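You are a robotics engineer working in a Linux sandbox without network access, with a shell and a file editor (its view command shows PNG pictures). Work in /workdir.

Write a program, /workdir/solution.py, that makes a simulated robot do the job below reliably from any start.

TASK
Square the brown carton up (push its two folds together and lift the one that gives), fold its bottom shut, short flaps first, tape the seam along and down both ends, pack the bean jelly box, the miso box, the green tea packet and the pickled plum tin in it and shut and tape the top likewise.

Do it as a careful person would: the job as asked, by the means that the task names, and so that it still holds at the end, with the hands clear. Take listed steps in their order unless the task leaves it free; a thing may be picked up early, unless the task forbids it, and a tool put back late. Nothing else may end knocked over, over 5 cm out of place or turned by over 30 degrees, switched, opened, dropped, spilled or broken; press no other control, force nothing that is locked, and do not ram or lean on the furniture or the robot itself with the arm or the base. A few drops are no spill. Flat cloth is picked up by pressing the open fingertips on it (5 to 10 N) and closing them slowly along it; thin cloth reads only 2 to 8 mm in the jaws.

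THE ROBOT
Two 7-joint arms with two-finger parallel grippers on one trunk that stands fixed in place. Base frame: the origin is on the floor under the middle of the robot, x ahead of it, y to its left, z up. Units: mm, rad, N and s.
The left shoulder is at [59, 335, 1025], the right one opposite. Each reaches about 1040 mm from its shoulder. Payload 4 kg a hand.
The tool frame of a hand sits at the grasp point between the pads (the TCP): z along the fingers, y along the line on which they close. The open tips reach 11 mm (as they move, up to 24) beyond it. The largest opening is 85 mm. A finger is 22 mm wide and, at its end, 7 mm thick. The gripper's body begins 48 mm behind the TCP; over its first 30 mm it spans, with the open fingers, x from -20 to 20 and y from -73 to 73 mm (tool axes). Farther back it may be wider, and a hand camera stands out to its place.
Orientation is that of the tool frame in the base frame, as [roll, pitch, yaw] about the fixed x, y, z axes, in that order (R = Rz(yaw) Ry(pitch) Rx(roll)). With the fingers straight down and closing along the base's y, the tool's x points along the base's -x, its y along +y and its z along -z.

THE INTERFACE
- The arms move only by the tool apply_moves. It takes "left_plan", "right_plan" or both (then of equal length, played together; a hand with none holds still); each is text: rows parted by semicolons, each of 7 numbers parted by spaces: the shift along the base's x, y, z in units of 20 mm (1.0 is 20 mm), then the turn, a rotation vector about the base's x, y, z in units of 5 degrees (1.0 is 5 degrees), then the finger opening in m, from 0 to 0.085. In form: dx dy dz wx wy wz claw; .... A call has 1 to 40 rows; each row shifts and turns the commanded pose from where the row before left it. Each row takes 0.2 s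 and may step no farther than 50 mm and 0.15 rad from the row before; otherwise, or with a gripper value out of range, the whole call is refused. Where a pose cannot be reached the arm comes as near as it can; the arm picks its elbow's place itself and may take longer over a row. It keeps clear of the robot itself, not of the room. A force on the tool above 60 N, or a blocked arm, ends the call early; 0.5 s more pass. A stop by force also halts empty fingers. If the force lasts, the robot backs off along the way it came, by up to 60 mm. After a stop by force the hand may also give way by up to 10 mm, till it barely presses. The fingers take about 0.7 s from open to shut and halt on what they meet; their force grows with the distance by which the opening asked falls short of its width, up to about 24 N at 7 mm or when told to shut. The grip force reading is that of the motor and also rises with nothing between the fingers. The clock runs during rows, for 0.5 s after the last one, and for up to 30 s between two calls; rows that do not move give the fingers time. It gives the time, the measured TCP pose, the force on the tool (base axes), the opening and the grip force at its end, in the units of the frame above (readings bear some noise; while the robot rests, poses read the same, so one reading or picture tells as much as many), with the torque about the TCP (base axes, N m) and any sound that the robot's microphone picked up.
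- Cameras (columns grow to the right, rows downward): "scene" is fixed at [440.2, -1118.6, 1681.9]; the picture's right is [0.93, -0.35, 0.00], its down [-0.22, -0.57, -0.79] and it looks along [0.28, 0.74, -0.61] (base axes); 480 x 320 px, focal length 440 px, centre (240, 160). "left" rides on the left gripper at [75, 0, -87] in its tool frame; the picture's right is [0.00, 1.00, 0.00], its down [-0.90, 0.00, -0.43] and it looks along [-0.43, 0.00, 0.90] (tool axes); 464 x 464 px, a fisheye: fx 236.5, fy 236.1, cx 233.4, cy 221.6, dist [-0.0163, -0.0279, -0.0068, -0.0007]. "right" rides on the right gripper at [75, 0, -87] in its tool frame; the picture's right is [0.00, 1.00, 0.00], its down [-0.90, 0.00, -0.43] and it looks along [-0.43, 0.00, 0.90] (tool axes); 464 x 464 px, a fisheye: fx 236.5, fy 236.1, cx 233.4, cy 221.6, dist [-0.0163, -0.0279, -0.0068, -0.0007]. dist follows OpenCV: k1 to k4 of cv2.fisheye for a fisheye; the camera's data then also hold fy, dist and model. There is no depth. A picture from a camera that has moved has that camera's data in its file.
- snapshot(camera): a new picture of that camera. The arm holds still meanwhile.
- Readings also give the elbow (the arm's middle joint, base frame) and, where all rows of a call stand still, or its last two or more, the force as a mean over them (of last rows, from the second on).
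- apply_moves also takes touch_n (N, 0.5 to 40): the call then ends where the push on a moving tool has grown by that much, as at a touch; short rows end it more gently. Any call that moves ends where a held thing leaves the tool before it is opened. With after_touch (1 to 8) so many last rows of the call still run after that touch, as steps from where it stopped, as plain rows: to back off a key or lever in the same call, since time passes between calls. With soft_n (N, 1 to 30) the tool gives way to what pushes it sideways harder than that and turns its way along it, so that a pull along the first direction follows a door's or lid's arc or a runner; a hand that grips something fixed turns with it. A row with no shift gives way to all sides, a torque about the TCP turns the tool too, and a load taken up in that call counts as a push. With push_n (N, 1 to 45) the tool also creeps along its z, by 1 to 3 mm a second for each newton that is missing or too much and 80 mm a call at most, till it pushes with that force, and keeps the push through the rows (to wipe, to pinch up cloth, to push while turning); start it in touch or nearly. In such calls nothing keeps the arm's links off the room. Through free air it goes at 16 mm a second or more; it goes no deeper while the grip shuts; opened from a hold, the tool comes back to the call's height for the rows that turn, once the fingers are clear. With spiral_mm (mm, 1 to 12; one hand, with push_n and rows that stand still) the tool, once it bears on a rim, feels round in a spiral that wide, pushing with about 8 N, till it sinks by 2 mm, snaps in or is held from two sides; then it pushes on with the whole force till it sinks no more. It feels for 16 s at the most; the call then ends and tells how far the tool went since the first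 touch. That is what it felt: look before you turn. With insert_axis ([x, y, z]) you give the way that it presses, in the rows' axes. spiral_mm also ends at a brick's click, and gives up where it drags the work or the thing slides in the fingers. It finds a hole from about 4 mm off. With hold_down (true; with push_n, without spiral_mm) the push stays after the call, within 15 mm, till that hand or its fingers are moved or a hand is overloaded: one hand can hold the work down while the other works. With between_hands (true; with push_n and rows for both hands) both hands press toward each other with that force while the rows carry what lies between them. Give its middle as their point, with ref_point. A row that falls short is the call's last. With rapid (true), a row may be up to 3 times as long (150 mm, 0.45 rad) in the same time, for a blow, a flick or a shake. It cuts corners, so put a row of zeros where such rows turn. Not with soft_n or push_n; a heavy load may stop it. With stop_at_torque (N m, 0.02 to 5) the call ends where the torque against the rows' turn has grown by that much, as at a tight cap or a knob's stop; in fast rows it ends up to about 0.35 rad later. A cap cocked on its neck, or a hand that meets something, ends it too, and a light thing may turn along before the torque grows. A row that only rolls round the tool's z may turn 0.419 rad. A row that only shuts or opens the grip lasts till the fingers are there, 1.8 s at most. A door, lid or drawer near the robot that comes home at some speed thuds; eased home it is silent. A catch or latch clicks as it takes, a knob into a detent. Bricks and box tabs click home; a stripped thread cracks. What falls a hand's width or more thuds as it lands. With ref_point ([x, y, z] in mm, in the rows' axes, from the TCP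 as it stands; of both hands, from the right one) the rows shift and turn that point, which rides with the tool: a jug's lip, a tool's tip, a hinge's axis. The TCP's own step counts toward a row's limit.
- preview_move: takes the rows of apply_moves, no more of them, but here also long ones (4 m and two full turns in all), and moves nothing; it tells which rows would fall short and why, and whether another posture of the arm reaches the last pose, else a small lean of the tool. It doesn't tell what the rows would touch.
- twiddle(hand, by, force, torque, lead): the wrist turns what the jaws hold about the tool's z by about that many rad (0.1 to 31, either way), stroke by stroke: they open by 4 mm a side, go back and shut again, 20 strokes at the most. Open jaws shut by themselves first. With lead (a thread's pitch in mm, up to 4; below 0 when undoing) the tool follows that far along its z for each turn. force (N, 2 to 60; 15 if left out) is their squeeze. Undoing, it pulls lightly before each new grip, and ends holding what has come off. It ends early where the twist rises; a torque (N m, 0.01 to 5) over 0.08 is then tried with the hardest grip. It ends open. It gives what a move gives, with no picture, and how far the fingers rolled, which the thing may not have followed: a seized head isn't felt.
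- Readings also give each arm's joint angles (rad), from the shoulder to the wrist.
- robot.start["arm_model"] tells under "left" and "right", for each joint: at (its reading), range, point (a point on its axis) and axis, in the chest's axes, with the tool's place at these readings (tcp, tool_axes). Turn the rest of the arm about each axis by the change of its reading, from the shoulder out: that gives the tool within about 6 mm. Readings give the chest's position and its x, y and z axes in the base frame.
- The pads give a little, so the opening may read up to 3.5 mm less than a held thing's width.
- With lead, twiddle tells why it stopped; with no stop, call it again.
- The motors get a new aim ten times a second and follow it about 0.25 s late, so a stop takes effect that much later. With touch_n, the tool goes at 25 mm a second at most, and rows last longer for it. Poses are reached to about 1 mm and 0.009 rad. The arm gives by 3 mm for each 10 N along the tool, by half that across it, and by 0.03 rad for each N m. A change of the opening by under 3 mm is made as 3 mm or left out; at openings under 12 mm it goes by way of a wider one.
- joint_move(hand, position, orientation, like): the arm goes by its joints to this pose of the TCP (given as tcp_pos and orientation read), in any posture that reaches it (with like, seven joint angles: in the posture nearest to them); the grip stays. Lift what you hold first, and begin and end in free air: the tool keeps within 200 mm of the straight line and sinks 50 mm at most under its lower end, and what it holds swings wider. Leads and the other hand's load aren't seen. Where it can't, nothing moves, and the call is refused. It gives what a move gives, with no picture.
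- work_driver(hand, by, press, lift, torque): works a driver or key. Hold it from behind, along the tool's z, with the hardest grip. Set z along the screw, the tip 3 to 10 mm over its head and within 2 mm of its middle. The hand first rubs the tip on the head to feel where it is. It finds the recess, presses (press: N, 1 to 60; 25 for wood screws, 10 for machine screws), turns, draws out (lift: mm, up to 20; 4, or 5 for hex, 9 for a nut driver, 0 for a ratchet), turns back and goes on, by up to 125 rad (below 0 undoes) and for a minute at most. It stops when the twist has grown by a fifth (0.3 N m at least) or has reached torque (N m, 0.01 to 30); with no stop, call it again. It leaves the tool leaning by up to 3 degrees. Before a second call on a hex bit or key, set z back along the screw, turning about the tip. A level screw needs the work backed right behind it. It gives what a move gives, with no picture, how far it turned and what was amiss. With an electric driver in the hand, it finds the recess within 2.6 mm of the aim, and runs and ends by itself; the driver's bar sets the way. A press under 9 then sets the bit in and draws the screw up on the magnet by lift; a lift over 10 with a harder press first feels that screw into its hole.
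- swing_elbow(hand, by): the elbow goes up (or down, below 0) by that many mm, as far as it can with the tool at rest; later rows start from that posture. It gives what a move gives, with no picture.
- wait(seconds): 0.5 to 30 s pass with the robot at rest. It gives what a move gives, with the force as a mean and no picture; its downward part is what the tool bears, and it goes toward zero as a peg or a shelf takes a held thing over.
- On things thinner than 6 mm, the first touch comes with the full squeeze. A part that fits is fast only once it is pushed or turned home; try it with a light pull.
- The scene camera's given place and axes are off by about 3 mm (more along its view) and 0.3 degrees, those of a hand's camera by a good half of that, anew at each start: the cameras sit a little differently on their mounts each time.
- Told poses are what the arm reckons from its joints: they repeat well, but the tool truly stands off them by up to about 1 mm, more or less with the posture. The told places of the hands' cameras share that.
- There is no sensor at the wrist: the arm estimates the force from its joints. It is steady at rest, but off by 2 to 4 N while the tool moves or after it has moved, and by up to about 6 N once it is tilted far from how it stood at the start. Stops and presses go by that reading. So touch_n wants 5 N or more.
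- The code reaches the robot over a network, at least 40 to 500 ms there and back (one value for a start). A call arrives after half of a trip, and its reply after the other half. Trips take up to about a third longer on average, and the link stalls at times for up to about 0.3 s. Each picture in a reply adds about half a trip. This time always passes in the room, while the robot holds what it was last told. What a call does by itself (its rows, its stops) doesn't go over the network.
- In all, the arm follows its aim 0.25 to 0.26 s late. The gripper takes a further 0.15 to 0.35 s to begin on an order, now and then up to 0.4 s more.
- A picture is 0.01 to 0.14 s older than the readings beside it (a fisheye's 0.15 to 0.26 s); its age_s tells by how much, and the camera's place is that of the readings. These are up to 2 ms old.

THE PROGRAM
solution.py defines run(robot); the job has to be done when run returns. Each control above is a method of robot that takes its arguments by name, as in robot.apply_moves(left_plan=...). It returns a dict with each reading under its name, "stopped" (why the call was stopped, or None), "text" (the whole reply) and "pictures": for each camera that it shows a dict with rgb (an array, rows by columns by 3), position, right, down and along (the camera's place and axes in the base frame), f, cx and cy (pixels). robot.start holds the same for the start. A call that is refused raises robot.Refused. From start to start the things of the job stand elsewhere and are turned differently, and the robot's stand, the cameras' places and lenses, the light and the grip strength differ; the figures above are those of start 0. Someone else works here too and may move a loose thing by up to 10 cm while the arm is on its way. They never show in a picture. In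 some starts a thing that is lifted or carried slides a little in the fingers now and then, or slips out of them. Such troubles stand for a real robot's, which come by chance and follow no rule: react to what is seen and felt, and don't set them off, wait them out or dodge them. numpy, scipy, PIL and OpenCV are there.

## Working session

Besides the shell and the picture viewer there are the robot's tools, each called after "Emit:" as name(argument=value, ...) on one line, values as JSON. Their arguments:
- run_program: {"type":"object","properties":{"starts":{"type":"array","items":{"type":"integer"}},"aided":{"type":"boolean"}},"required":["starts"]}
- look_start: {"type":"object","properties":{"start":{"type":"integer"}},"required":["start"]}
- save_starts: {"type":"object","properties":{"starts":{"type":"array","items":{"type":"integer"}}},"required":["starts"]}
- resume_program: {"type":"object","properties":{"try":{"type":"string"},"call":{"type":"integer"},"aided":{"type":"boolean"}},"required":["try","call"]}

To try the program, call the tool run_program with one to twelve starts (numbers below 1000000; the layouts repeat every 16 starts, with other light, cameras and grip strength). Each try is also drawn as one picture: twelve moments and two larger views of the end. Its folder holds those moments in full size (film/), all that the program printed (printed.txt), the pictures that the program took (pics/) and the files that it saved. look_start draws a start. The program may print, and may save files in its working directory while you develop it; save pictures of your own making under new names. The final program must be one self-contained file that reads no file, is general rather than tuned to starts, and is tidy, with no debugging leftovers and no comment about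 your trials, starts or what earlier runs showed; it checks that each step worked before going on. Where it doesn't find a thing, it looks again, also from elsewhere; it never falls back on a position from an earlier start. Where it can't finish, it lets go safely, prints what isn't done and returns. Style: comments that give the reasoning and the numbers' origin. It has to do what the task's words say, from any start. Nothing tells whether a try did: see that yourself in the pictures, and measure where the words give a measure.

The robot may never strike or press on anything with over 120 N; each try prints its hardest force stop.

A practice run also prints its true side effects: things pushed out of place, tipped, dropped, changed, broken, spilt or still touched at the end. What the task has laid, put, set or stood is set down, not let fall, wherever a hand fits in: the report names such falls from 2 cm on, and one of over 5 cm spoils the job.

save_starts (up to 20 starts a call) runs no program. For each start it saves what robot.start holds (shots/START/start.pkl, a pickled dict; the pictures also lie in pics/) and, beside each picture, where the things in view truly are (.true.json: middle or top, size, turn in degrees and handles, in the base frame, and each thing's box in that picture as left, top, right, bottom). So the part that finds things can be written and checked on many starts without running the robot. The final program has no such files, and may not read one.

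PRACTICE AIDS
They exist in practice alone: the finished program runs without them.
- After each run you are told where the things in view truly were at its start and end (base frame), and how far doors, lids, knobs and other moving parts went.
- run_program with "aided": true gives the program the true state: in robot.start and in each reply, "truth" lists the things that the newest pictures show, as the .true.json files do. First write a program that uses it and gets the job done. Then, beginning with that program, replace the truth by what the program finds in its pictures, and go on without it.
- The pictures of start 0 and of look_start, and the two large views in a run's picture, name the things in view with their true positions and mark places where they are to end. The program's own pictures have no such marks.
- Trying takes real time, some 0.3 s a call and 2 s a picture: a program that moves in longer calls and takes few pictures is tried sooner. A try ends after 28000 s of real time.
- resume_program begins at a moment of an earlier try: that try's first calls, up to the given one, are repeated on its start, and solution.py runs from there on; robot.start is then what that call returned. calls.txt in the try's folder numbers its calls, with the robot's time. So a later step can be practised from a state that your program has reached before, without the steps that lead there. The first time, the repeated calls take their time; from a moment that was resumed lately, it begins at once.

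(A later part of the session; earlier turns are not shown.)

```bash
cd /workdir && cat src/10_geometry.py src/20_body.py src/30_things.py
```

```text
"""Squares a flat carton, shuts and tapes its bottom, packs it, and shuts and tapes its top.

Every step looks (a model of the thing is fitted to the hands' pictures), plans (many ways
of holding the hands are tried against a model of the room and the robot), acts, and checks.
Lengths are in mm and angles in degrees, except for joint angles (rad).
"""
import copy
import itertools
import re

import cv2
import numpy as np
from scipy.spatial.distance import cdist
from scipy.spatial.transform import Rotation

X, Y, Z = np.eye(3)
HANDS = ("left", "right")
OTHER = {"left": "right", "right": "left"}
SIDE = {"left": 1, "right": -1}


class Trouble(Exception):
    """A step could not be planned, was stopped, or did not have its effect."""


# ---------------------------------------------------------------------------------------
# Geometry. All of it broadcasts, so that hundreds of candidates are handled at once.
# ---------------------------------------------------------------------------------------

def vec(*parts):
    return np.stack(np.broadcast_arrays(*parts), -1).astype(float)


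def col(numbers):
    return np.asarray(numbers, float)[..., None]


def norm(v):
    return np.linalg.norm(v, axis=-1)


def unit(v):
    return v / col(norm(v))


def dot(a, b):
    return (a * b).sum(-1)


def cosd(angle):
    return np.cos(np.radians(angle))


def sind(angle):
    return np.sin(np.radians(angle))


def heading(angle):
    return vec(cosd(angle), sind(angle), 0)


def bearing(v):
    return np.degrees(np.arctan2(v[..., 1], v[..., 0]))


def wrap(angle, period=360):
    return (angle + period / 2) % period - period / 2


def level(point, z=0.0):
    """The point at another height."""
    return vec(point[..., 0], point[..., 1], z)


def turn(axis, angle):
    """The matrix of a turn about a unit axis."""
    k = np.cross(np.eye(3), np.asarray(axis, float)[..., None, :])
    return np.eye(3) + col(col(sind(angle))) * k + col(col(1 - cosd(angle))) * (k @ k)


def apply(matrix, v):
    return (matrix @ col(v))[..., 0]


def flip(matrix):
    return np.swapaxes(matrix, -1, -2)


def frame(z, y):
    """Axes with this z, and y as near to the given one as can be."""
    z, y = np.broadcast_arrays(unit(z), y)
    y = unit(y - z * col(dot(y, z)))
    return np.stack([np.cross(y, z), y, z], -1)


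def rotvec(matrix):
    return Rotation.from_matrix(matrix).as_rotvec()


def between(start, end, step, angle):
    """Poses (place, axes) from after start up to end, at most step mm and angle rad apart."""
    shift, spin = end[0] - start[0], rotvec(end[1] @ flip(start[1]))
    return max(1, int(np.ceil(max(norm(shift).max() / step, norm(spin).max() / angle) - 1e-6))), \
        lambda t: (start[0] + shift * t, Rotation.from_rotvec(spin * t).as_matrix() @ start[1])


def solid(centre, axes, half):
    """A block as one row: centre, axes, half sizes."""
    return np.concatenate([centre, np.ravel(axes), half])[None]


def corners(solids):
    signs = np.array(list(itertools.product((-1, 1), repeat=3)))
    return solids[:, None, :3] + (signs * solids[:, None, 12:]) @ flip(solids[:, 3:12].reshape(-1, 3, 3))


def distance(points, solids, matters=np.inf):
    """How far each point is from the nearest block (below 0 inside one); beyond matters, at least that far."""
    flat = points.reshape(-1, 3).astype(np.float32).T
    axes = flip(solids[:, 3:12].reshape(-1, 3, 3)).astype(np.float32)
    middle, half = apply(axes, solids[:, :3]).astype(np.float32), solids[:, 12:].astype(np.float32)
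    low, high = flat.min(1), flat.max(1)
    least = (np.abs(axes @ (high + low) / 2 - middle) - np.abs(axes) @ (high - low) / 2 - half).max(1)
    near = least <= max(matters, least.min())
    over = [np.abs(axes[near, i] @ flat - middle[near, i, None]) - half[near, i, None] for i in range(3)]
    outside = np.sqrt(sum(np.maximum(o, 0) ** 2 for o in over))
    inside = np.minimum(np.maximum(np.maximum(over[0], over[1]), over[2]), 0)
    return (outside + inside).min(0).reshape(points.shape[:-1])


def distance_to_balls(points, balls):
    """How far each point is from the nearest ball (rows of x, y, z, radius)."""
    return (cdist(balls[:, :3], points.reshape(-1, 3)) - balls[:, 3:4]).min(0).reshape(points.shape[:-1])


# ---------------------------------------------------------------------------------------
# The robot's body, as balls: rows of x, y, z, radius, and the room that is wanted round it.
# ---------------------------------------------------------------------------------------

TIP_WIDTH, TIP_THICK = 22.0, 7.3
WRIST = 310.0               # from the wrist's centre to the TCP, by the arm model
REACH = (245.0, 728.0)      # from the shoulder to the wrist's centre, at the elbow's two limits


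def tip_reach(gap):
    """How far the tips stand beyond the TCP: 11 mm when open, 23.5 when shut, on an arc."""
    return np.interp(gap, [0, 20, 40, 60, 85], [23.5, 23.3, 22, 18.5, 11])


# Tool frame. The camera's outer face (x = 96) and the box opposite (x = -52.5) were measured
# by touch, the rest in pictures of the hand.
HAND_BODY = np.array(
    [(0, y, -64, 19, 10) for y in (-18, 0, 18)]
    + [(0, 0, -102, 34, 14), (0, 0, -130, 38, 16), (0, 0, -165, 44, 20), (56, 0, -112, 17, 14)]
    + [(x, y, z, 9, 10) for x, z in ((70, -90), (87, -91), (87, -107)) for y in (-12, 12)]
    + [(-42, y, z, 10.5, 10) for y in (-15, 15) for z in (-93, -110)]
    + [(x, y, -152, 24, 14) for x, y in ((58, -34), (58, 0), (58, 34), (28, -28), (28, 28))]
    + [(0, 0, z, 47, 25) for z in (-205, -250)], float)


def hand_balls(gap):
    """The hand at an opening. The tips' balls are mere points, as tips are meant to touch."""
    end, pad = tip_reach(gap), gap / 2 + TIP_THICK / 2
    crank = np.interp(gap, [0, 40, 60, 85], [39, 18, 8, -7])    # the linkage's first link, 32 mm long
    knuckle, knuckle_z = 30.6 + 31.7 * cosd(crank), -83.5 + 31.7 * sind(crank)
    joint, joint_z = gap / 2 + 25, end - 51
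    finger = [(7.3, pad, end - 3.7, 0, 3.6), (7.3, pad, end - 15, 2, 3.6), (7.3, pad + 1, end - 28, 4, 3.6),
              (6, pad + 7, end - 40, 8, 5), (7, joint, joint_z, 7, 7),
              (7, (joint + knuckle) / 2, (joint_z + knuckle_z) / 2, 7, 8), (7, knuckle, knuckle_z, 7, 8)]
    both = [(sx * x, sy * y, z, r, room) for x, y, z, r, room in finger for sx in (-1, 1) for sy in (-1, 1)]
    return np.vstack([both, HAND_BODY])


# The links: (from joint, to joint, share of the way, radius, room). The elbow wants the most
# room, since the robot picks its place itself and may differ a little from the plan.
LINKS = np.array([(1, 3, 0.4, 52, 25), (1, 3, 0.6, 48, 30), (1, 3, 0.8, 52, 40), (1, 3, 1.0, 64, 45),
                  (3, 5, 0.3, 50, 40), (3, 5, 0.55, 48, 35), (3, 5, 0.8, 48, 30), (3, 5, 1.0, 55, 30)])


class Arm:
    """One arm's kinematics, for many postures at once."""

    def __init__(self, start, hand):
        model = start["arm_model"][hand]
        chest = np.array(start["chest position"], float)
        axes = Rotation.from_matrix(np.array(start["chest axes"], float).T).as_matrix()
        self.at = np.array(model["at"])
        self.low, self.high = np.array(model["range"]).T
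        self.points = np.array(model["point"]) @ axes.T + chest
        self.axes = unit(np.array(model["axis"]) @ axes.T)
        self.tcp = axes @ np.array(model["tcp"]) + chest
        self.tool = axes @ Rotation.from_matrix(np.array(model["tool_axes"]).T).as_matrix()
        self.shoulder = self.points[1]
        self.load = np.zeros((0, 5))    # what the hand holds, as balls in the tool frame

    def forward(self, q):
        """The TCP, the tool's axes, and a point on and the direction of each joint's axis."""
        spins = turn(self.axes, np.degrees(q - self.at))
        spin, shift = np.tile(np.eye(3), (len(q), 1, 1)), np.zeros((len(q), 3))
        points, axes = np.empty((2, len(q), 7, 3))
        for i in range(7):
            points[:, i], axes[:, i] = spin @ self.points[i] + shift, spin @ self.axes[i]
            spin = spin @ spins[:, i]
            shift = points[:, i] - spin @ self.points[i]
        return spin @ self.tcp + shift, spin @ self.tool, points, axes

    def track(self, q, place, tool, rounds, damping=1e-4):
        """Goes to a pose with the least joint motion, as the robot does in its rows.

        Gives the postures, what is left of the error (mm; a rad counts as 300), and the joints' places.
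        """
        for left in range(rounds, -1, -1):
            now, axes, points, joint_axes = self.forward(q)
            spin = tool @ flip(axes)
            skew = (spin - flip(spin))[:, [2, 0, 1], [1, 2, 0]] / 2
            angle = np.arctan2(norm(skew), (np.trace(spin, axis1=1, axis2=2) - 1) / 2)
            error = np.hstack([(place - now) / 1000, 0.3 * skew * col(angle / (norm(skew) + 1e-9))])
            if not left:
                return q, norm(error) * 1000, points
            jac = np.concatenate([np.cross(joint_axes, now[:, None] - points) / 1000, joint_axes * 0.3], 2)
            step = apply(jac, np.linalg.solve(flip(jac) @ jac + damping * np.eye(6), col(error))[..., 0])
            q = q + step * np.minimum(1, 0.6 / (np.abs(step).max(1, keepdims=True) + 1e-9))

    def stretch(self, place, tool):
        """How well a pose lies within reach: 1 is comfortable, 0 is at the limit."""
        span = norm(place - WRIST * tool[..., 2] - self.shoulder)
        return np.minimum((REACH[1] - span) / 30, (span - REACH[0]) / 40)

    def ease(self, q):
        """The same for the joints' limits and the straight postures, which the robot doesn't like to pass."""
        limits = np.delete(np.minimum(q - self.low, self.high - q), 3, 1) / (0.4, 0.3, 0.4, 0.4, 0.2, 0.5)
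        return np.min([limits.min(1), np.abs(q[:, 5]) / 0.3, q[:, 1] / 0.15, q[:, 3] / 0.15], 0)

    @staticmethod
    def elbow_rise(points):
        """How far the elbow stands above the line from shoulder to wrist. joint_move shuns less than 35 mm."""
        line, upper = unit(points[:, 5] - points[:, 1]), points[:, 3] - points[:, 1]
        return upper[:, 2] - line[:, 2] * dot(upper, line)

    def hand(self, gap):
        return np.vstack([hand_balls(gap), self.load])

    @staticmethod
    def links(points):
        a, b = LINKS[:, :2].astype(int).T
        return points[:, a] + (points[:, b] - points[:, a]) * LINKS[:, 2:3]

    def body(self, q, gap):
        """The centres of all balls for each posture (links first), and their radius and room."""
        place, tool, points, _ = self.forward(q)
        hand = self.hand(gap)
        centres = np.concatenate([self.links(points), place[:, None] + hand[:, :3] @ flip(tool)], 1)
        return centres, np.vstack([LINKS[:, 3:], hand[:, 3:]])

    def balls(self, q, gap):
        """One posture, as rows of x, y, z, radius."""
        centres, sizes = self.body(q[None], gap)
        return np.hstack([centres[0], sizes[:, :1]])


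def aim(azimuth, lean, roll=0):
    """Tool axes for a hand that leans from upright toward an azimuth.

    With no roll the fingers close along a level line and the camera is on the upper side.
    """
    upright = np.column_stack([-X, Y, -Z])
    return turn(Z, azimuth) @ turn(Y, lean) @ upright @ turn(Z, roll)


def touch(point, tool, gap, toward, finger=0):
    """The pose in which the tips, going toward a direction, first meet something at a point.

    finger is +1 or -1 for the one finger on that side of the tool's y, or 0 for both.
    Within 5 degrees of flat, the middle of an edge counts instead of its corner.
    """
    lead = np.clip(12 * apply(flip(tool), toward), -1, 1)
    middle = finger * (gap + TIP_THICK) / 2
    half = np.where(finger == 0, gap / 2 + TIP_THICK, TIP_THICK / 2)
    corner = vec(lead[..., 0] * TIP_WIDTH / 2, middle + lead[..., 1] * half, tip_reach(gap))
    return Pose(point - apply(tool, corner), tool, gap)


class Pose:
    """A hand's place, axes and opening.

    press is added to the place only when the move is made: the arm is springy (about
    0.75 mm for each N), so aiming past a surface sets the force on it.
    """

    def __init__(self, place, tool, gap, press=np.zeros(3)):
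        self.place, self.tool, self.gap, self.press = place, tool, gap, press

    def __add__(self, shift):
        return Pose(self.place + shift, self.tool, self.gap, self.press)

    def __sub__(self, shift):
        return self + -shift

    def pressing(self, press):
        return Pose(self.place, self.tool, self.gap, press)

    def opened(self, gap):
        return Pose(self.place, self.tool, gap, self.press)

    def back(self, length):
        """Drawn back along the fingers."""
        return self + self.tool[..., 2] * -length

    def carried(self, spin, start, end):
        """Moved with a thing that turns by spin while its point start goes to end."""
        return Pose(end + apply(spin, self.place - start), spin @ self.tool, self.gap, apply(spin, self.press))


# ---------------------------------------------------------------------------------------
# The things of the job. Their sizes are the makers' and were checked in pictures.
# ---------------------------------------------------------------------------------------

TABLE = 740.0
LONG, WIDE, HIGH, FLAP, CARD = 220.0, 150.0, 101.0, 76.0, 3.2   # the carton, inside; its flaps; its card
SUNK = 4.0      # the short flaps' creases lie this much lower, so that the long flaps shut over them
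SLOT = 3.0      # what is cut away at each side of a flap


class Carton:
    """Its axes run along the long walls, across them, and toward the end whose flaps are flaps[1].

    Walls 0 to 3 face -across, +along, +across and -along. skew is the angle between a long
    and a short wall (2 when flat, 90 when square); a flap is at 0 when open and 90 when shut.
    """

    def __init__(self, centre, axes, skew, flaps=None):
        self.centre, self.axes, self.skew = centre, axes, skew
        self.flaps = np.zeros((2, 4)) if flaps is None else flaps

    def but(self, **changes):
        other = copy.copy(self)
        other.__dict__.update(changes)
        return other

    def folded(self, walls, angle):
        """With the upper flaps of these walls at that angle."""
        flaps = self.flaps.copy()
        flaps[1, walls] = angle
        return self.but(flaps=flaps)

    def wall(self, i):
        """The middle of a wall's inner face, its outward direction, and half its length and height."""
        along, across, _ = self.axes.T
        sign = 1 if i in (1, 2) else -1
        if i % 2:
            out = along * sind(self.skew) + across * cosd(self.skew)
            return self.centre + sign * along * LONG / 2, sign * out, WIDE / 2, HIGH / 2 - SUNK
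        short = across * sind(self.skew) - along * cosd(self.skew)
        return self.centre + sign * short * WIDE / 2, sign * across, LONG / 2, HIGH / 2

    def flap(self, i, end=1):
        """The middle of a flap's crease, the direction to its tip, and the way its outer face looks."""
        middle, out, _, height = self.wall(i)
        up, angle = self.axes[:, 2] * (2 * end - 1), self.flaps[end, i]
        return middle + up * height, up * cosd(angle) - out * sind(angle), out * cosd(angle) + up * sind(angle)

    def on_flap(self, i, radius, shift):
        """A point on an upper flap's outer face, radius from its crease, and the way into that face."""
        crease, tip, out = self.flap(i)
        return crease + col(radius) * tip + CARD * out + shift, -out

    def solids(self):
        """For each wall: the wall, its flaps[0] and its flaps[1]."""
        plates = []
        for i in range(4):
            middle, out, length, height = self.wall(i)
            plates.append(solid(middle + out * CARD / 2, frame(out, self.axes[:, 2]), (length, height, CARD / 2)))
            for end in (0, 1):
                crease, tip, out = self.flap(i, end)
                plates.append(solid(crease + tip * FLAP / 2 + out * CARD / 2, frame(out, tip),
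                                    (length - SLOT, FLAP / 2, CARD / 2)))
        return np.vstack(plates)

    def resting(self):
        return self.but(centre=self.centre + Z * (TABLE - corners(self.solids())[..., 2].min()))

    def turned(self, spin, centre):
        return self.but(centre=centre, axes=spin @ self.axes)

    def facing(self, yaw):
        """The same standing carton, named so that flaps[1] are the upper ones and along is nearest to yaw."""
        along, across, up = self.axes.T
        flaps, skew = self.flaps, self.skew
        if up[2] < 0:
            across, up, flaps, skew = -across, -up, flaps[::-1, [2, 1, 0, 3]], 180 - skew
        if along @ heading(yaw) < 0:
            along, across, flaps = -along, -across, flaps[:, [2, 3, 0, 1]]
        return Carton(self.centre, np.column_stack([along, across, up]), skew, flaps)


class Thing:
    """A rigid thing: blocks in its own frame, and where that frame is."""

    def __init__(self, blocks, centre, axes):
        self.blocks, self.centre, self.axes = blocks, centre, axes

    def solids(self, grow=0.0):
        return np.vstack([solid(self.centre + self.axes @ b[:3], self.axes @ b[3:12].reshape(3, 3), b[12:] + grow)
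                          for b in self.blocks])

    def turned(self, spin, centre):
        return Thing(self.blocks, centre, spin @ self.axes)


def block(size, centre=(0, 0, 0), yaw=0):
    return solid(np.array(centre, float), turn(Z, yaw), np.array(size, float) / 2)


def drum(diameter, height, centre=(0, 0, 0)):
    """An upright cylinder, as an octagon."""
    return np.vstack([block((diameter, diameter * 0.414, height), centre, yaw) for yaw in (0, 45, 90, 135)])


TRAY, TRAY_FLOOR = (200, 240, 14), 4.0
GOODS = {"miso box": (70, 52, 40), "green tea packet": (75, 48, 36),
         "bean jelly box": (110, 38, 28), "pickled plum tin": (52, 52, 43)}


def goods(name, centre, yaw):
    size = GOODS[name]
    return Thing(drum(size[0], size[2]) if "tin" in name else block(size), centre, turn(Z, yaw))


# The tape gun's frame: x from the handle to the head, z up as it lies on its side, 29 mm above the table.
GUN_HEIGHT, HANDLE_Y = 29.0, -18.0
ROLL, ROLL_RADIUS = np.array([38.0, 9.0, 0.0]), 54.0
ROLLER, ROLLER_RADIUS = np.array([142.0, -50.5, 0.0]), 12.0
GUN_BLOCKS = np.vstack([block((130, 22, 34), (-88, HANDLE_Y, 0)), drum(2 * ROLL_RADIUS, 58, ROLL),
                        block((76, 44, 58), (118, -40, 0), -10)])
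GUN_BALLS = np.array(
    [(x, HANDLE_Y, 0, 17, 15) for x in (-138, -108, -78)]
    + [(*(ROLL + heading(a) * (ROLL_RADIUS - 14))[:2], z, 14, 6) for a in range(0, 360, 40) for z in (-15, 15)]
    + [(*ROLLER[:2], z, 0, 4) for z in (-22, 0, 22)]
    + [(x, y, z, r, 2) for x, y, r in ((128, -27, 0), (105, -30, 8)) for z in (-22, 22)], float)


class Room:
    """The table by its front left corner, where it meets the side wall, and the way into its depth."""

    def __init__(self, corner, yaw):
        self.corner, self.yaw = level(corner, TABLE), yaw
        self.deep, self.leftward = heading(yaw), heading(yaw + 90)
        at = lambda depth, left, z: self.corner + self.deep * depth + self.leftward * left + Z * z
        self.table = block((1000, 2000, 200), at(500, -1000, -100), yaw)
        self.rest = np.vstack([
            block((5000, 400, 3000), at(0, 190, 0), yaw),           # the wall, taken 10 mm nearer
            block((560, 2000, 640), at(720, -1000, 0), yaw),        # the instruction card and all behind it
            block((400, 4000, 3000), at(880, -1000, 0), yaw),       # the back wall
            block((1200, 400, 3000), at(400, -1700, 0), yaw),       # the furniture beyond the table's right end
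            block((4000, 4000, 400), (0, 0, 1900)),                 # nothing is known of what is higher up
            block((170, 380, 80), at(385, -230, 0), yaw),           # the cloth behind the tray
            block((320, 910, 200), (0, 0, TABLE - 100)),            # the robot's stand and its arms' feet
            block((100, 110, 700), (59, 332, TABLE)), block((100, 110, 700), (59, -332, TABLE))])

    def depth(self, points):
        return (points - self.corner) @ self.deep
```

```bash
cd /workdir && cat src/40_planner.py src/50_motion.py src/60_vision.py
```

```text
# ---------------------------------------------------------------------------------------
# Planning. A score of 1 means that every ball has the room it wants, 0 that one touches.
# ---------------------------------------------------------------------------------------

GOOD, PASSABLE = 0.7, 0.3


class Plan:
    """Many candidate ways for one or both hands through the same stages, of which one is chosen.

    fill(plan, *arguments) draws the free choices and adds the stages. Given a parent, the
    choices are drawn near to those of its chosen candidates.
    """

    def __init__(self, fill, arguments, count, parent=None, spread=0.0):
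        self.count, self.parent, self.spread = count, parent, spread
        self.random, self.draws = np.random.default_rng(int(spread * 100)), []
        self.stages, self.solids, self.ways, self.cost = [], [], {}, {}
        self.other = {}     # from which pose on a resting arm will be where (as balls), if not where it is
        self.busy = ()      # hands that are at work already, and so must go on from their present posture
        self.score, self.merit, self.best, self.joints, self.why = -1.0, -9.0, {}, {}, ""
        fill(self, *arguments)

    def some(self, low, high):
        draw = self.random.uniform(0, 1, self.count)
        if self.parent:
            near = np.resize(self.parent.draws[len(self.draws)][list(self.parent.best.values())], self.count)
            draw = np.clip(near + self.random.normal(0, self.spread, self.count) * (np.arange(self.count) > 1), 0, 0.999)
        self.draws.append(draw)
        return low + (high - low) * draw

    def any(self, *choices):
        return np.array(choices)[self.some(0, len(choices)).astype(int)]

    def add(self, stage, solids, **poses):
        """Appends a pose for each hand (one left out stays), with poses between for the checks."""
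        full = lambda a, *shape: np.broadcast_to(a, (self.count, *shape))
        poses = {h: Pose(full(p.place, 3), full(p.tool, 3, 3), p.gap, full(p.press, 3)) for h, p in poses.items()}
        poses = {**{h: way[-1] for h, way in self.ways.items()}, **poses}
        lines = {h: between((way[-1].place, way[-1].tool), (poses[h].place, poses[h].tool), 32, 0.3)
                 for h, way in self.ways.items()}
        parts = max([n for n, _ in lines.values()], default=1)
        for k in range(1, parts + 1):
            for hand, pose in poses.items():
                self.ways.setdefault(hand, []).append(Pose(*lines[hand][1](k / parts), pose.gap) if k < parts else pose)
            self.stages.append(stage if k == parts else None)
            self.solids.append(solids)

    def poses(self, *stages):
        """The chosen poses of these stages, for each hand."""
        return {h: [Pose(p.place[self.best[h]] + p.press[self.best[h]], p.tool[self.best[h]], p.gap)
                    for p, stage in zip(way, self.stages) if stage in stages] for h, way in self.ways.items()}

    def placed(self, arm, hand, k, which):
        """The hand's balls at the kth pose of some candidates: centres, radius and room."""
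        pose, balls = self.ways[hand][k], arm.hand(self.ways[hand][k].gap)
        return pose.place[which, None] + balls[:, :3] @ flip(pose.tool[which]), balls[:, 3], balls[:, 4]

    def shortlist(self, arm, hand, now, still):
        """One hand's best (merit, score, candidate, postures); still is the resting arm's balls, if any."""
        def room(k, centres, radius, wanted):
            free = np.hstack([distance(centres[:, part], self.solids[k], (radius + wanted)[part].max())
                              for part in np.array_split(np.arange(len(radius)), 1 + len(radius) // 30)])
            balls = [still] + [balls for first, balls in self.other.items() if first <= k]
            if balls[-1] is not None:
                free = np.minimum(free, distance_to_balls(centres, balls[-1]) - 8)
            return ((free - radius) / wanted).min(1)

        way, cost = self.ways[hand], self.cost.get(hand, 0) + np.zeros(self.count)
        score = np.minimum(1, np.min([arm.stretch(p.place + p.press, p.tool) for p in way], 0))
        self.why = "out of the %s arm's reach" % hand
        for k in range(len(way)):
            alive = np.flatnonzero(score > 0.05)
            if not len(alive):
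                return []
            self.why = "no room for the %s hand" % hand
            score[alive] = np.minimum(score[alive], room(k, *self.placed(arm, hand, k, alive)))
        top = np.argsort(cost - score)[:min(40, (score > 0.05).sum())]

        # Postures for the first pose: from the present one, and from seeds all over the joints' ranges.
        top = top[score[top] > 0.05]
        if not len(top):
            return []
        seeds = 1 if hand in self.busy else max(20, 120 // len(top))
        which = np.repeat(top, seeds)
        q = self.random.uniform(arm.low, arm.high, (len(which), 7))
        q[:, 0], q[:, 1], q[:, 3] = q[:, 0] * 0.6, np.abs(q[:, 1]) * 0.7, np.abs(q[:, 3])
        for k in range(min(seeds, 5)):
            q[k::seeds] = now + self.random.normal(0, 0.15 * k, (len(top), 7))
        if self.parent and seeds > 1:
            q[5::seeds] = self.parent.joints[hand][0]
        q = wrap(arm.track(q, way[0].place[which], way[0].tool[which], 22, 1e-3)[0], 2 * np.pi)
        score, path = score[which], np.zeros((len(which), 0, 7))
        self.why = "no posture for the %s arm" % hand
        for k, pose in enumerate(way):
            q, error, points = arm.track(q, pose.place[which], pose.tool[which], 3)
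            links = arm.links(points)
            own = norm(links[:, :3, None] - self.placed(arm, hand, k, which)[0][:, None, ::3]).min((1, 2))
            score = np.min([score, 2 - error / 2, arm.ease(q), (own - 75) / 40, (arm.elbow_rise(points) - 20 + 15 * k) / 40,
                            room(k, links, LINKS[:, 3], LINKS[:, 4])], 0)
            alive = score > 0.05
            if not alive.any():
                return []
            q, which, score, path = q[alive], which[alive], score[alive], np.hstack([path, q[:, None]])[alive]
        # An elbow that is high and on its own side leaves the most freedom for the steps to come.
        elbow = (points[alive, 3] - arm.shoulder) @ vec(0, 0.4 * SIDE[hand], 1)
        travel = np.abs(path[:, 0] - now).max(1) + 2 * (path[:, 0, 5] * now[5] < 0)     # a wrist that flips swings wide
        merit = score - cost[which] - 0.05 * travel + elbow / 2000
        chosen = []
        for i in np.argsort(-merit):
            if len(chosen) < 60 and sum(c[2] == which[i] for c in chosen) < 3:
                chosen.append((merit[i], score[i], which[i], path[i]))
        return chosen

    def choose(self, bot):
        hands = list(self.ways)
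        still = bot.balls(OTHER[hands[0]]) if len(hands) == 1 else None
        lists = []
        for hand in hands:
            lists.append(self.shortlist(bot.arms[hand], hand, bot.joints(hand), still))
            if not lists[-1]:
                return self
        bodies = {}

        def body(hand, entry):
            if id(entry) not in bodies:
                bodies[id(entry)] = [bot.arms[hand].body(q[None], pose.gap) for q, pose in zip(entry[3], self.ways[hand])]
            return bodies[id(entry)]

        def apart(a, b):
            # The robot itself refuses to bring its two arms nearer than about 8 mm.
            return min(((cdist(p[0], q[0]) - s[:, :1] - t[:, 0] - 8) / np.maximum(s[:, 1:], t[:, 1])).min()
                       for (p, s), (q, t) in zip(body(hands[0], a), body(hands[1], b)))

        # Sets in the order of their own merit, till none can beat the best in spite of the room between the arms.
        for entries in sorted(itertools.product(*lists), key=lambda es: -np.mean([e[0] for e in es]))[:900]:
            merit, score = np.mean([e[0] for e in entries]), min(e[1] for e in entries)
            if merit <= self.merit:
                break
            score = min(score, apart(*entries)) if len(hands) == 2 else score
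            merit += score - np.mean([e[1] for e in entries])
            if merit > self.merit:
                self.merit, self.score, self.why = merit, score, "too little room"
                self.best = {h: e[2] for h, e in zip(hands, entries)}
                self.joints = {h: e[3] for h, e in zip(hands, entries)}
        return self


def best_plan(bot, what, options, enough=GOOD):
    """The plan of the first of these options, each (fill, arguments...), that is good; or else the best."""
    best = None
    for fill, *arguments in options:
        plan = Plan(fill, arguments, 300).choose(bot)
        if not plan.best:
            plan = Plan(fill, arguments, 2500).choose(bot)
        for spread in (0.2, 0.12, 0.06):
            if plan.best and -0.8 < plan.score < enough + spread:
                plan = max(plan, Plan(fill, arguments, 120, plan, spread).choose(bot), key=lambda p: p.merit)
        if best is None or plan.score > best.score:
            best = plan
        if plan.score >= enough:
            break
    if best is None or best.score < PASSABLE:
        raise Trouble("no way to %s (%s)" % (what, best.why if best else "no place for it"))
    return best


def find_route(arm, start, goal, gap, solids, other, seed):
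    """Postures from start to goal between which the joints can turn evenly, clear of everything."""
    def clearance(q):
        centres, sizes = arm.body(q, gap)
        free = np.minimum(distance(centres, solids, 100), distance_to_balls(centres, other)) - sizes[:, 0]
        own = norm(centres[:, :3, None] - centres[:, None, len(LINKS)::3]).min((1, 2)) - 75
        return np.min([free.min(1), own, arm.elbow_rise(arm.forward(q)[2]) - 10], 0)

    ends = clearance(np.array([start, goal]))

    def advance(a, b):
        """The last free posture on the way from a to b."""
        q = np.linspace(a, b, int(np.abs(b - a).max() / 0.05) + 2)
        # 30 mm all round, but near either end no more than there is at that end.
        wanted = np.min([np.full(len(q), 30.0)] + [room - 4 + 25 * norm(q - end) for room, end in zip(ends, (start, goal))], 0)
        blocked = np.flatnonzero(clearance(q) < wanted)
        return q[max(blocked[0] - 2, 0)] if len(blocked) else b

    # Two trees of free ways grow from both ends till they meet; a branch is a list of postures.
    random, trees = np.random.default_rng(seed), ([[start]], [[goal]])
    low, high = np.maximum(arm.low + 0.15, (-9, 0.15, -9, 0.5, -9, -9, -9)), arm.high - 0.15
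    for k in range(1200):
        target, branches = np.clip((start, goal)[k % 2] + random.normal(0, min(k / 40, 1), 7) * random.uniform(), low, high), {}
        for side in (k % 2, 1 - k % 2):
            nearest = min(trees[side], key=lambda branch: norm(branch[-1] - target))
            reached, wanted = advance(nearest[-1], target), target
            branches[side], target = nearest + [reached], reached
            trees[side].append(branches[side])
        if reached is wanted:
            route, short = branches[0] + branches[1][::-1], [start]
            while len(route) > 1:
                skip = next((i for i in range(len(route) - 1, 1, -1) if advance(route[0], route[i]) is route[i]), 1)
                route = route[skip:]
                short.append(route[0])
            return short
    return None


# ---------------------------------------------------------------------------------------
# Moving
# ---------------------------------------------------------------------------------------

class Bot:
    """The robot, with its last readings and the poses that its hands were last told."""

    def __init__(self, robot):
        self.robot, self.last, self.heard = robot, robot.start, ""
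        self.carrying = set()
        self.arms = {h: Arm(robot.start, h) for h in HANDS}
        self.told = {h: Pose(self.place(h), self.tool(h), min(85.0, self.gap(h))) for h in HANDS}

    def place(self, hand):
        return np.array(self.last[hand + "_tcp_pos"], float)

    def tool(self, hand):
        return Rotation.from_euler("xyz", self.last[hand + "_orientation"]).as_matrix()

    def gap(self, hand):
        return float(self.last[hand + "_finger_gap"])

    def force(self, hand):
        return np.array(self.last[hand + "_force"], float)

    def joints(self, hand):
        return np.array(self.last[hand + "_joint angles"], float)

    def balls(self, hand):
        return self.arms[hand].balls(self.joints(hand), self.gap(hand))

    def call(self, control, **arguments):
        self.last = {**self.last, **getattr(self.robot, control)(**arguments)}
        self.heard += " ".join(re.findall(r"heard:.*", self.last["text"]))

    def halted(self):
        """After a stop the robot goes on from where the hands are."""
        self.told = {h: Pose(self.place(h), self.tool(h), self.told[h].gap) for h in HANDS}

    def go(self, ways, step=20.0, angle=0.1, **options):
        """Takes the hands through lists of poses together, in rows of at most step mm and angle rad.

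        Tells whether a touch that was asked for ended the move; any other stop is Trouble.
        """
        rows, last = {h: [] for h in ways}, {h: self.told[h] for h in ways}
        for poses in zip(*ways.values()):
            poses = dict(zip(ways, poses))
            lines = {h: between((last[h].place, last[h].tool), (p.place, p.tool), step, angle) for h, p in poses.items()}
            parts = max(n for n, _ in lines.values())
            for hand, pose in poses.items():
                gaps = np.linspace(last[hand].gap, pose.gap, parts + 1)
                rows[hand] += [Pose(*lines[hand][1](k / parts), gaps[k]) for k in range(1, parts + 1)]
            last = poses
        for _ in range(30):
            self.call("apply_moves", **{h + "_plan": self.write(h, rows[h][:40]) for h in ways}, **options)
            text, done = self.last["text"], 40
            if self.last["stopped"] or re.search("out of reach|fell short", text):
                self.halted()
                if "as much as was asked" in text:
                    return True
                # Card that leaves two open tips is taken for a lost load and ends the call: go on.
                row = re.search(r"stopped in row (\d+) \((\w+) hand\): the held thing left", text)
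                if not row or row.group(2) in self.carrying:
                    raise Trouble("a move was stopped: %s" % (self.last["stopped"] or "out of reach"))
                done = min(int(row.group(1)), len(rows[row.group(2)]) - 1)
            rows = {h: rows[h][done:] for h in ways}
            if not any(rows.values()):
                return False
        raise Trouble("a move was stopped again and again")

    def write(self, hand, poses):
        """Poses as the text of rows, in the interface's units, within its limits of 50 mm and 0.15 rad."""
        rows = []
        for pose in poses:
            told = self.told[hand]
            shift, spin = pose.place - told.place, rotvec(pose.tool @ told.tool.T)
            shift, spin = shift * min(1, 49 / (norm(shift) + 1e-9)), spin * min(1, 0.148 / (norm(spin) + 1e-9))
            rows.append(" ".join("%.5f" % n for n in (*shift / 20, *np.degrees(spin) / 5, pose.gap / 1000)))
            self.told[hand] = Pose(told.place + shift, Rotation.from_rotvec(spin).as_matrix() @ told.tool, pose.gap)
        return ";".join(rows)

    def play(self, plan, *stages, shift=None, gap=None, only=None, **options):
        """Plays stages of a plan; if given, with a correction to each hand's places, another opening, or one hand only."""
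        ways = {h: [(p if gap is None else p.opened(gap)) + (shift or {}).get(h, 0) for p in way]
                for h, way in plan.poses(*stages).items() if only in (None, h)}
        return self.go(ways, **options)

    def grip(self, **gaps):
        self.go({h: [self.told[h].opened(gap)] for h, gap in gaps.items()})

    def begin(self, plan, solids):
        """Brings the hands to a plan's first poses, in the postures that it needs."""
        first = {h: way[0] for h, way in plan.poses(plan.stages[0]).items() if h not in plan.busy}
        gaps = {h: p.gap for h, p in first.items() if abs(p.gap - self.told[h].gap) > 3}
        if gaps:
            self.grip(**gaps)
        for attempt in range(6):
            for hand in list(first)[::(1, -1)[attempt % 2]]:
                route = find_route(self.arms[hand], self.joints(hand), plan.joints[hand][0], self.gap(hand),
                                   solids, self.balls(OTHER[hand]), attempt)
                if route and self.travel(hand, route, first[hand], 0.9 / (1 + attempt / 2)):
                    del first[hand]
            if not first:
                return
        raise Trouble("no free way for the arms")

    def travel(self, hand, route, end, stride):
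        """Tells whether the arm kept to the route. joint_move finds no long ways, so it gets strides of some rad."""
        def pose(q):
            place, tool = (a[0] for a in self.arms[hand].forward(q[None])[:2])
            return end if np.allclose(q, route[-1]) else Pose(place, tool, end.gap)

        for start, goal in zip(route, route[1:]):
            strides = np.linspace(start, goal, int(np.abs(goal - start).max() / stride) + 2)
            for before, q in zip(strides, strides[1:]):
                aimed = pose(q).opened(self.told[hand].gap)
                try:
                    self.call("joint_move", hand=hand, position=aimed.place.tolist(), like=q.tolist(),
                              orientation=Rotation.from_matrix(aimed.tool).as_euler("xyz").tolist())
                    if self.last["stopped"]:
                        self.halted()
                        raise Trouble("an arm was stopped on its way: %s" % self.last["stopped"])
                    self.told[hand] = aimed
                except self.robot.Refused:
                    # It wants more room from the other arm than rows do.
                    self.go({hand: [pose(p).opened(aimed.gap) for p in np.linspace(before, q, 7)[1:]]}, 35, 0.12)
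                if np.abs(self.joints(hand) - q).max() > 0.35:
                    return False
        return True


# ---------------------------------------------------------------------------------------
# Seeing
# ---------------------------------------------------------------------------------------

class View:
    """A picture, its camera, and which of its pixels don't show the robot."""

    def __init__(self, picture, robot_balls):
        self.rgb = np.asarray(picture["rgb"])[..., :3].astype(np.float32)
        self.place = np.array(picture["position"], float)
        self.axes = np.column_stack([picture[k] for k in ("right", "down", "along")]).astype(float)
        self.focal = np.array([picture["f"], picture.get("fy", picture["f"])])
        self.middle = np.array([picture["cx"], picture["cy"]])
        self.dist = np.array(picture["dist"]) if picture.get("model") == "fisheye" else None
        self.balls = robot_balls

    def project(self, points):
        """The pixels of points, and which of them lie in the picture."""
        local = (points - self.place) @ self.axes
        if self.dist is None:
            plane, ahead = local[..., :2] / np.maximum(local[..., 2:], 1), local[..., 2] > 1
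        else:
            off = norm(local[..., :2]) + 1e-9
            angle = np.arctan2(off, local[..., 2])
            bent = angle * (1 + np.polyval(np.append(self.dist[::-1], 0), angle ** 2))
            plane, ahead = local[..., :2] * col(bent / off), angle < 1.06    # beyond, the lens's rim is dark
        pixels = self.middle + self.focal * plane
        return pixels, ahead & (pixels > 1).all(-1) & (pixels < np.array(self.rgb.shape[1::-1]) - 2).all(-1)

    def sample(self, image, pixels):
        flat = pixels.reshape(-1, 2).astype(np.float32)
        padded = np.resize(flat, (len(flat) // 1000 + 1, 1000, 2))      # remap takes no very long rows
        values = cv2.remap(image, padded, None, cv2.INTER_LINEAR, borderMode=cv2.BORDER_REPLICATE)
        return values.reshape(-1, *image.shape[2:])[:len(flat)].reshape(*pixels.shape[:-1], *image.shape[2:])


def find_room(views):
    """The table's front edge and its end at the side wall.

    The wood is a warmer colour than floor and wall, so in a view from above the two lines are
    those, square to each other, across which the warmth rises the most.
    """
    step, best = 5, (0, None)
    grid = vec(*np.meshgrid(np.arange(-300, 1500, step), np.arange(-1200, 1200, step), indexing="ij"), TABLE)
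    rise, count = 0, 0
    for view in views:
        pixels, seen = view.project(grid)
        colour = cv2.GaussianBlur(view.sample(view.rgb, pixels), (0, 0), 1) + 8
        seen = cv2.erode(seen.astype(np.uint8), np.ones((7, 7)))
        warmth = np.clip(np.log(colour[..., 0] / colour[..., 2]), 0.2, 0.65)
        rise, count = rise + np.stack(np.gradient(warmth), -1) * col(seen), count + seen
    rise = (rise / col(np.maximum(count, 1))).astype(np.float32)
    depth, left = np.meshgrid(np.arange(300, 1250, step), np.arange(-800, 900, step), indexing="ij")
    for yaw in np.arange(-60, 60.1, 1.0):
        deep, leftward = heading(yaw)[:2], heading(yaw + 90)[:2]
        cells = (col(depth) * deep + col(left) * leftward - grid[0, 0, :2]) / step
        turned = cv2.remap(rise, cells[..., ::-1].astype(np.float32), None, cv2.INTER_LINEAR)
        front = np.clip(turned @ deep, -0.03, 0.03)[:80].sum(1)
        row = front.argmax()
        wall = np.clip(-turned @ leftward, -0.03, 0.03)[row:row + 150, 200:].sum(0)
        if front[row] + wall.max() > best[0]:
            best = front[row] + wall.max(), Room(heading(yaw) * depth[row, 0] + heading(yaw + 90) * left[0, 200 + wall.argmax()], yaw)
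    return best[1]
```

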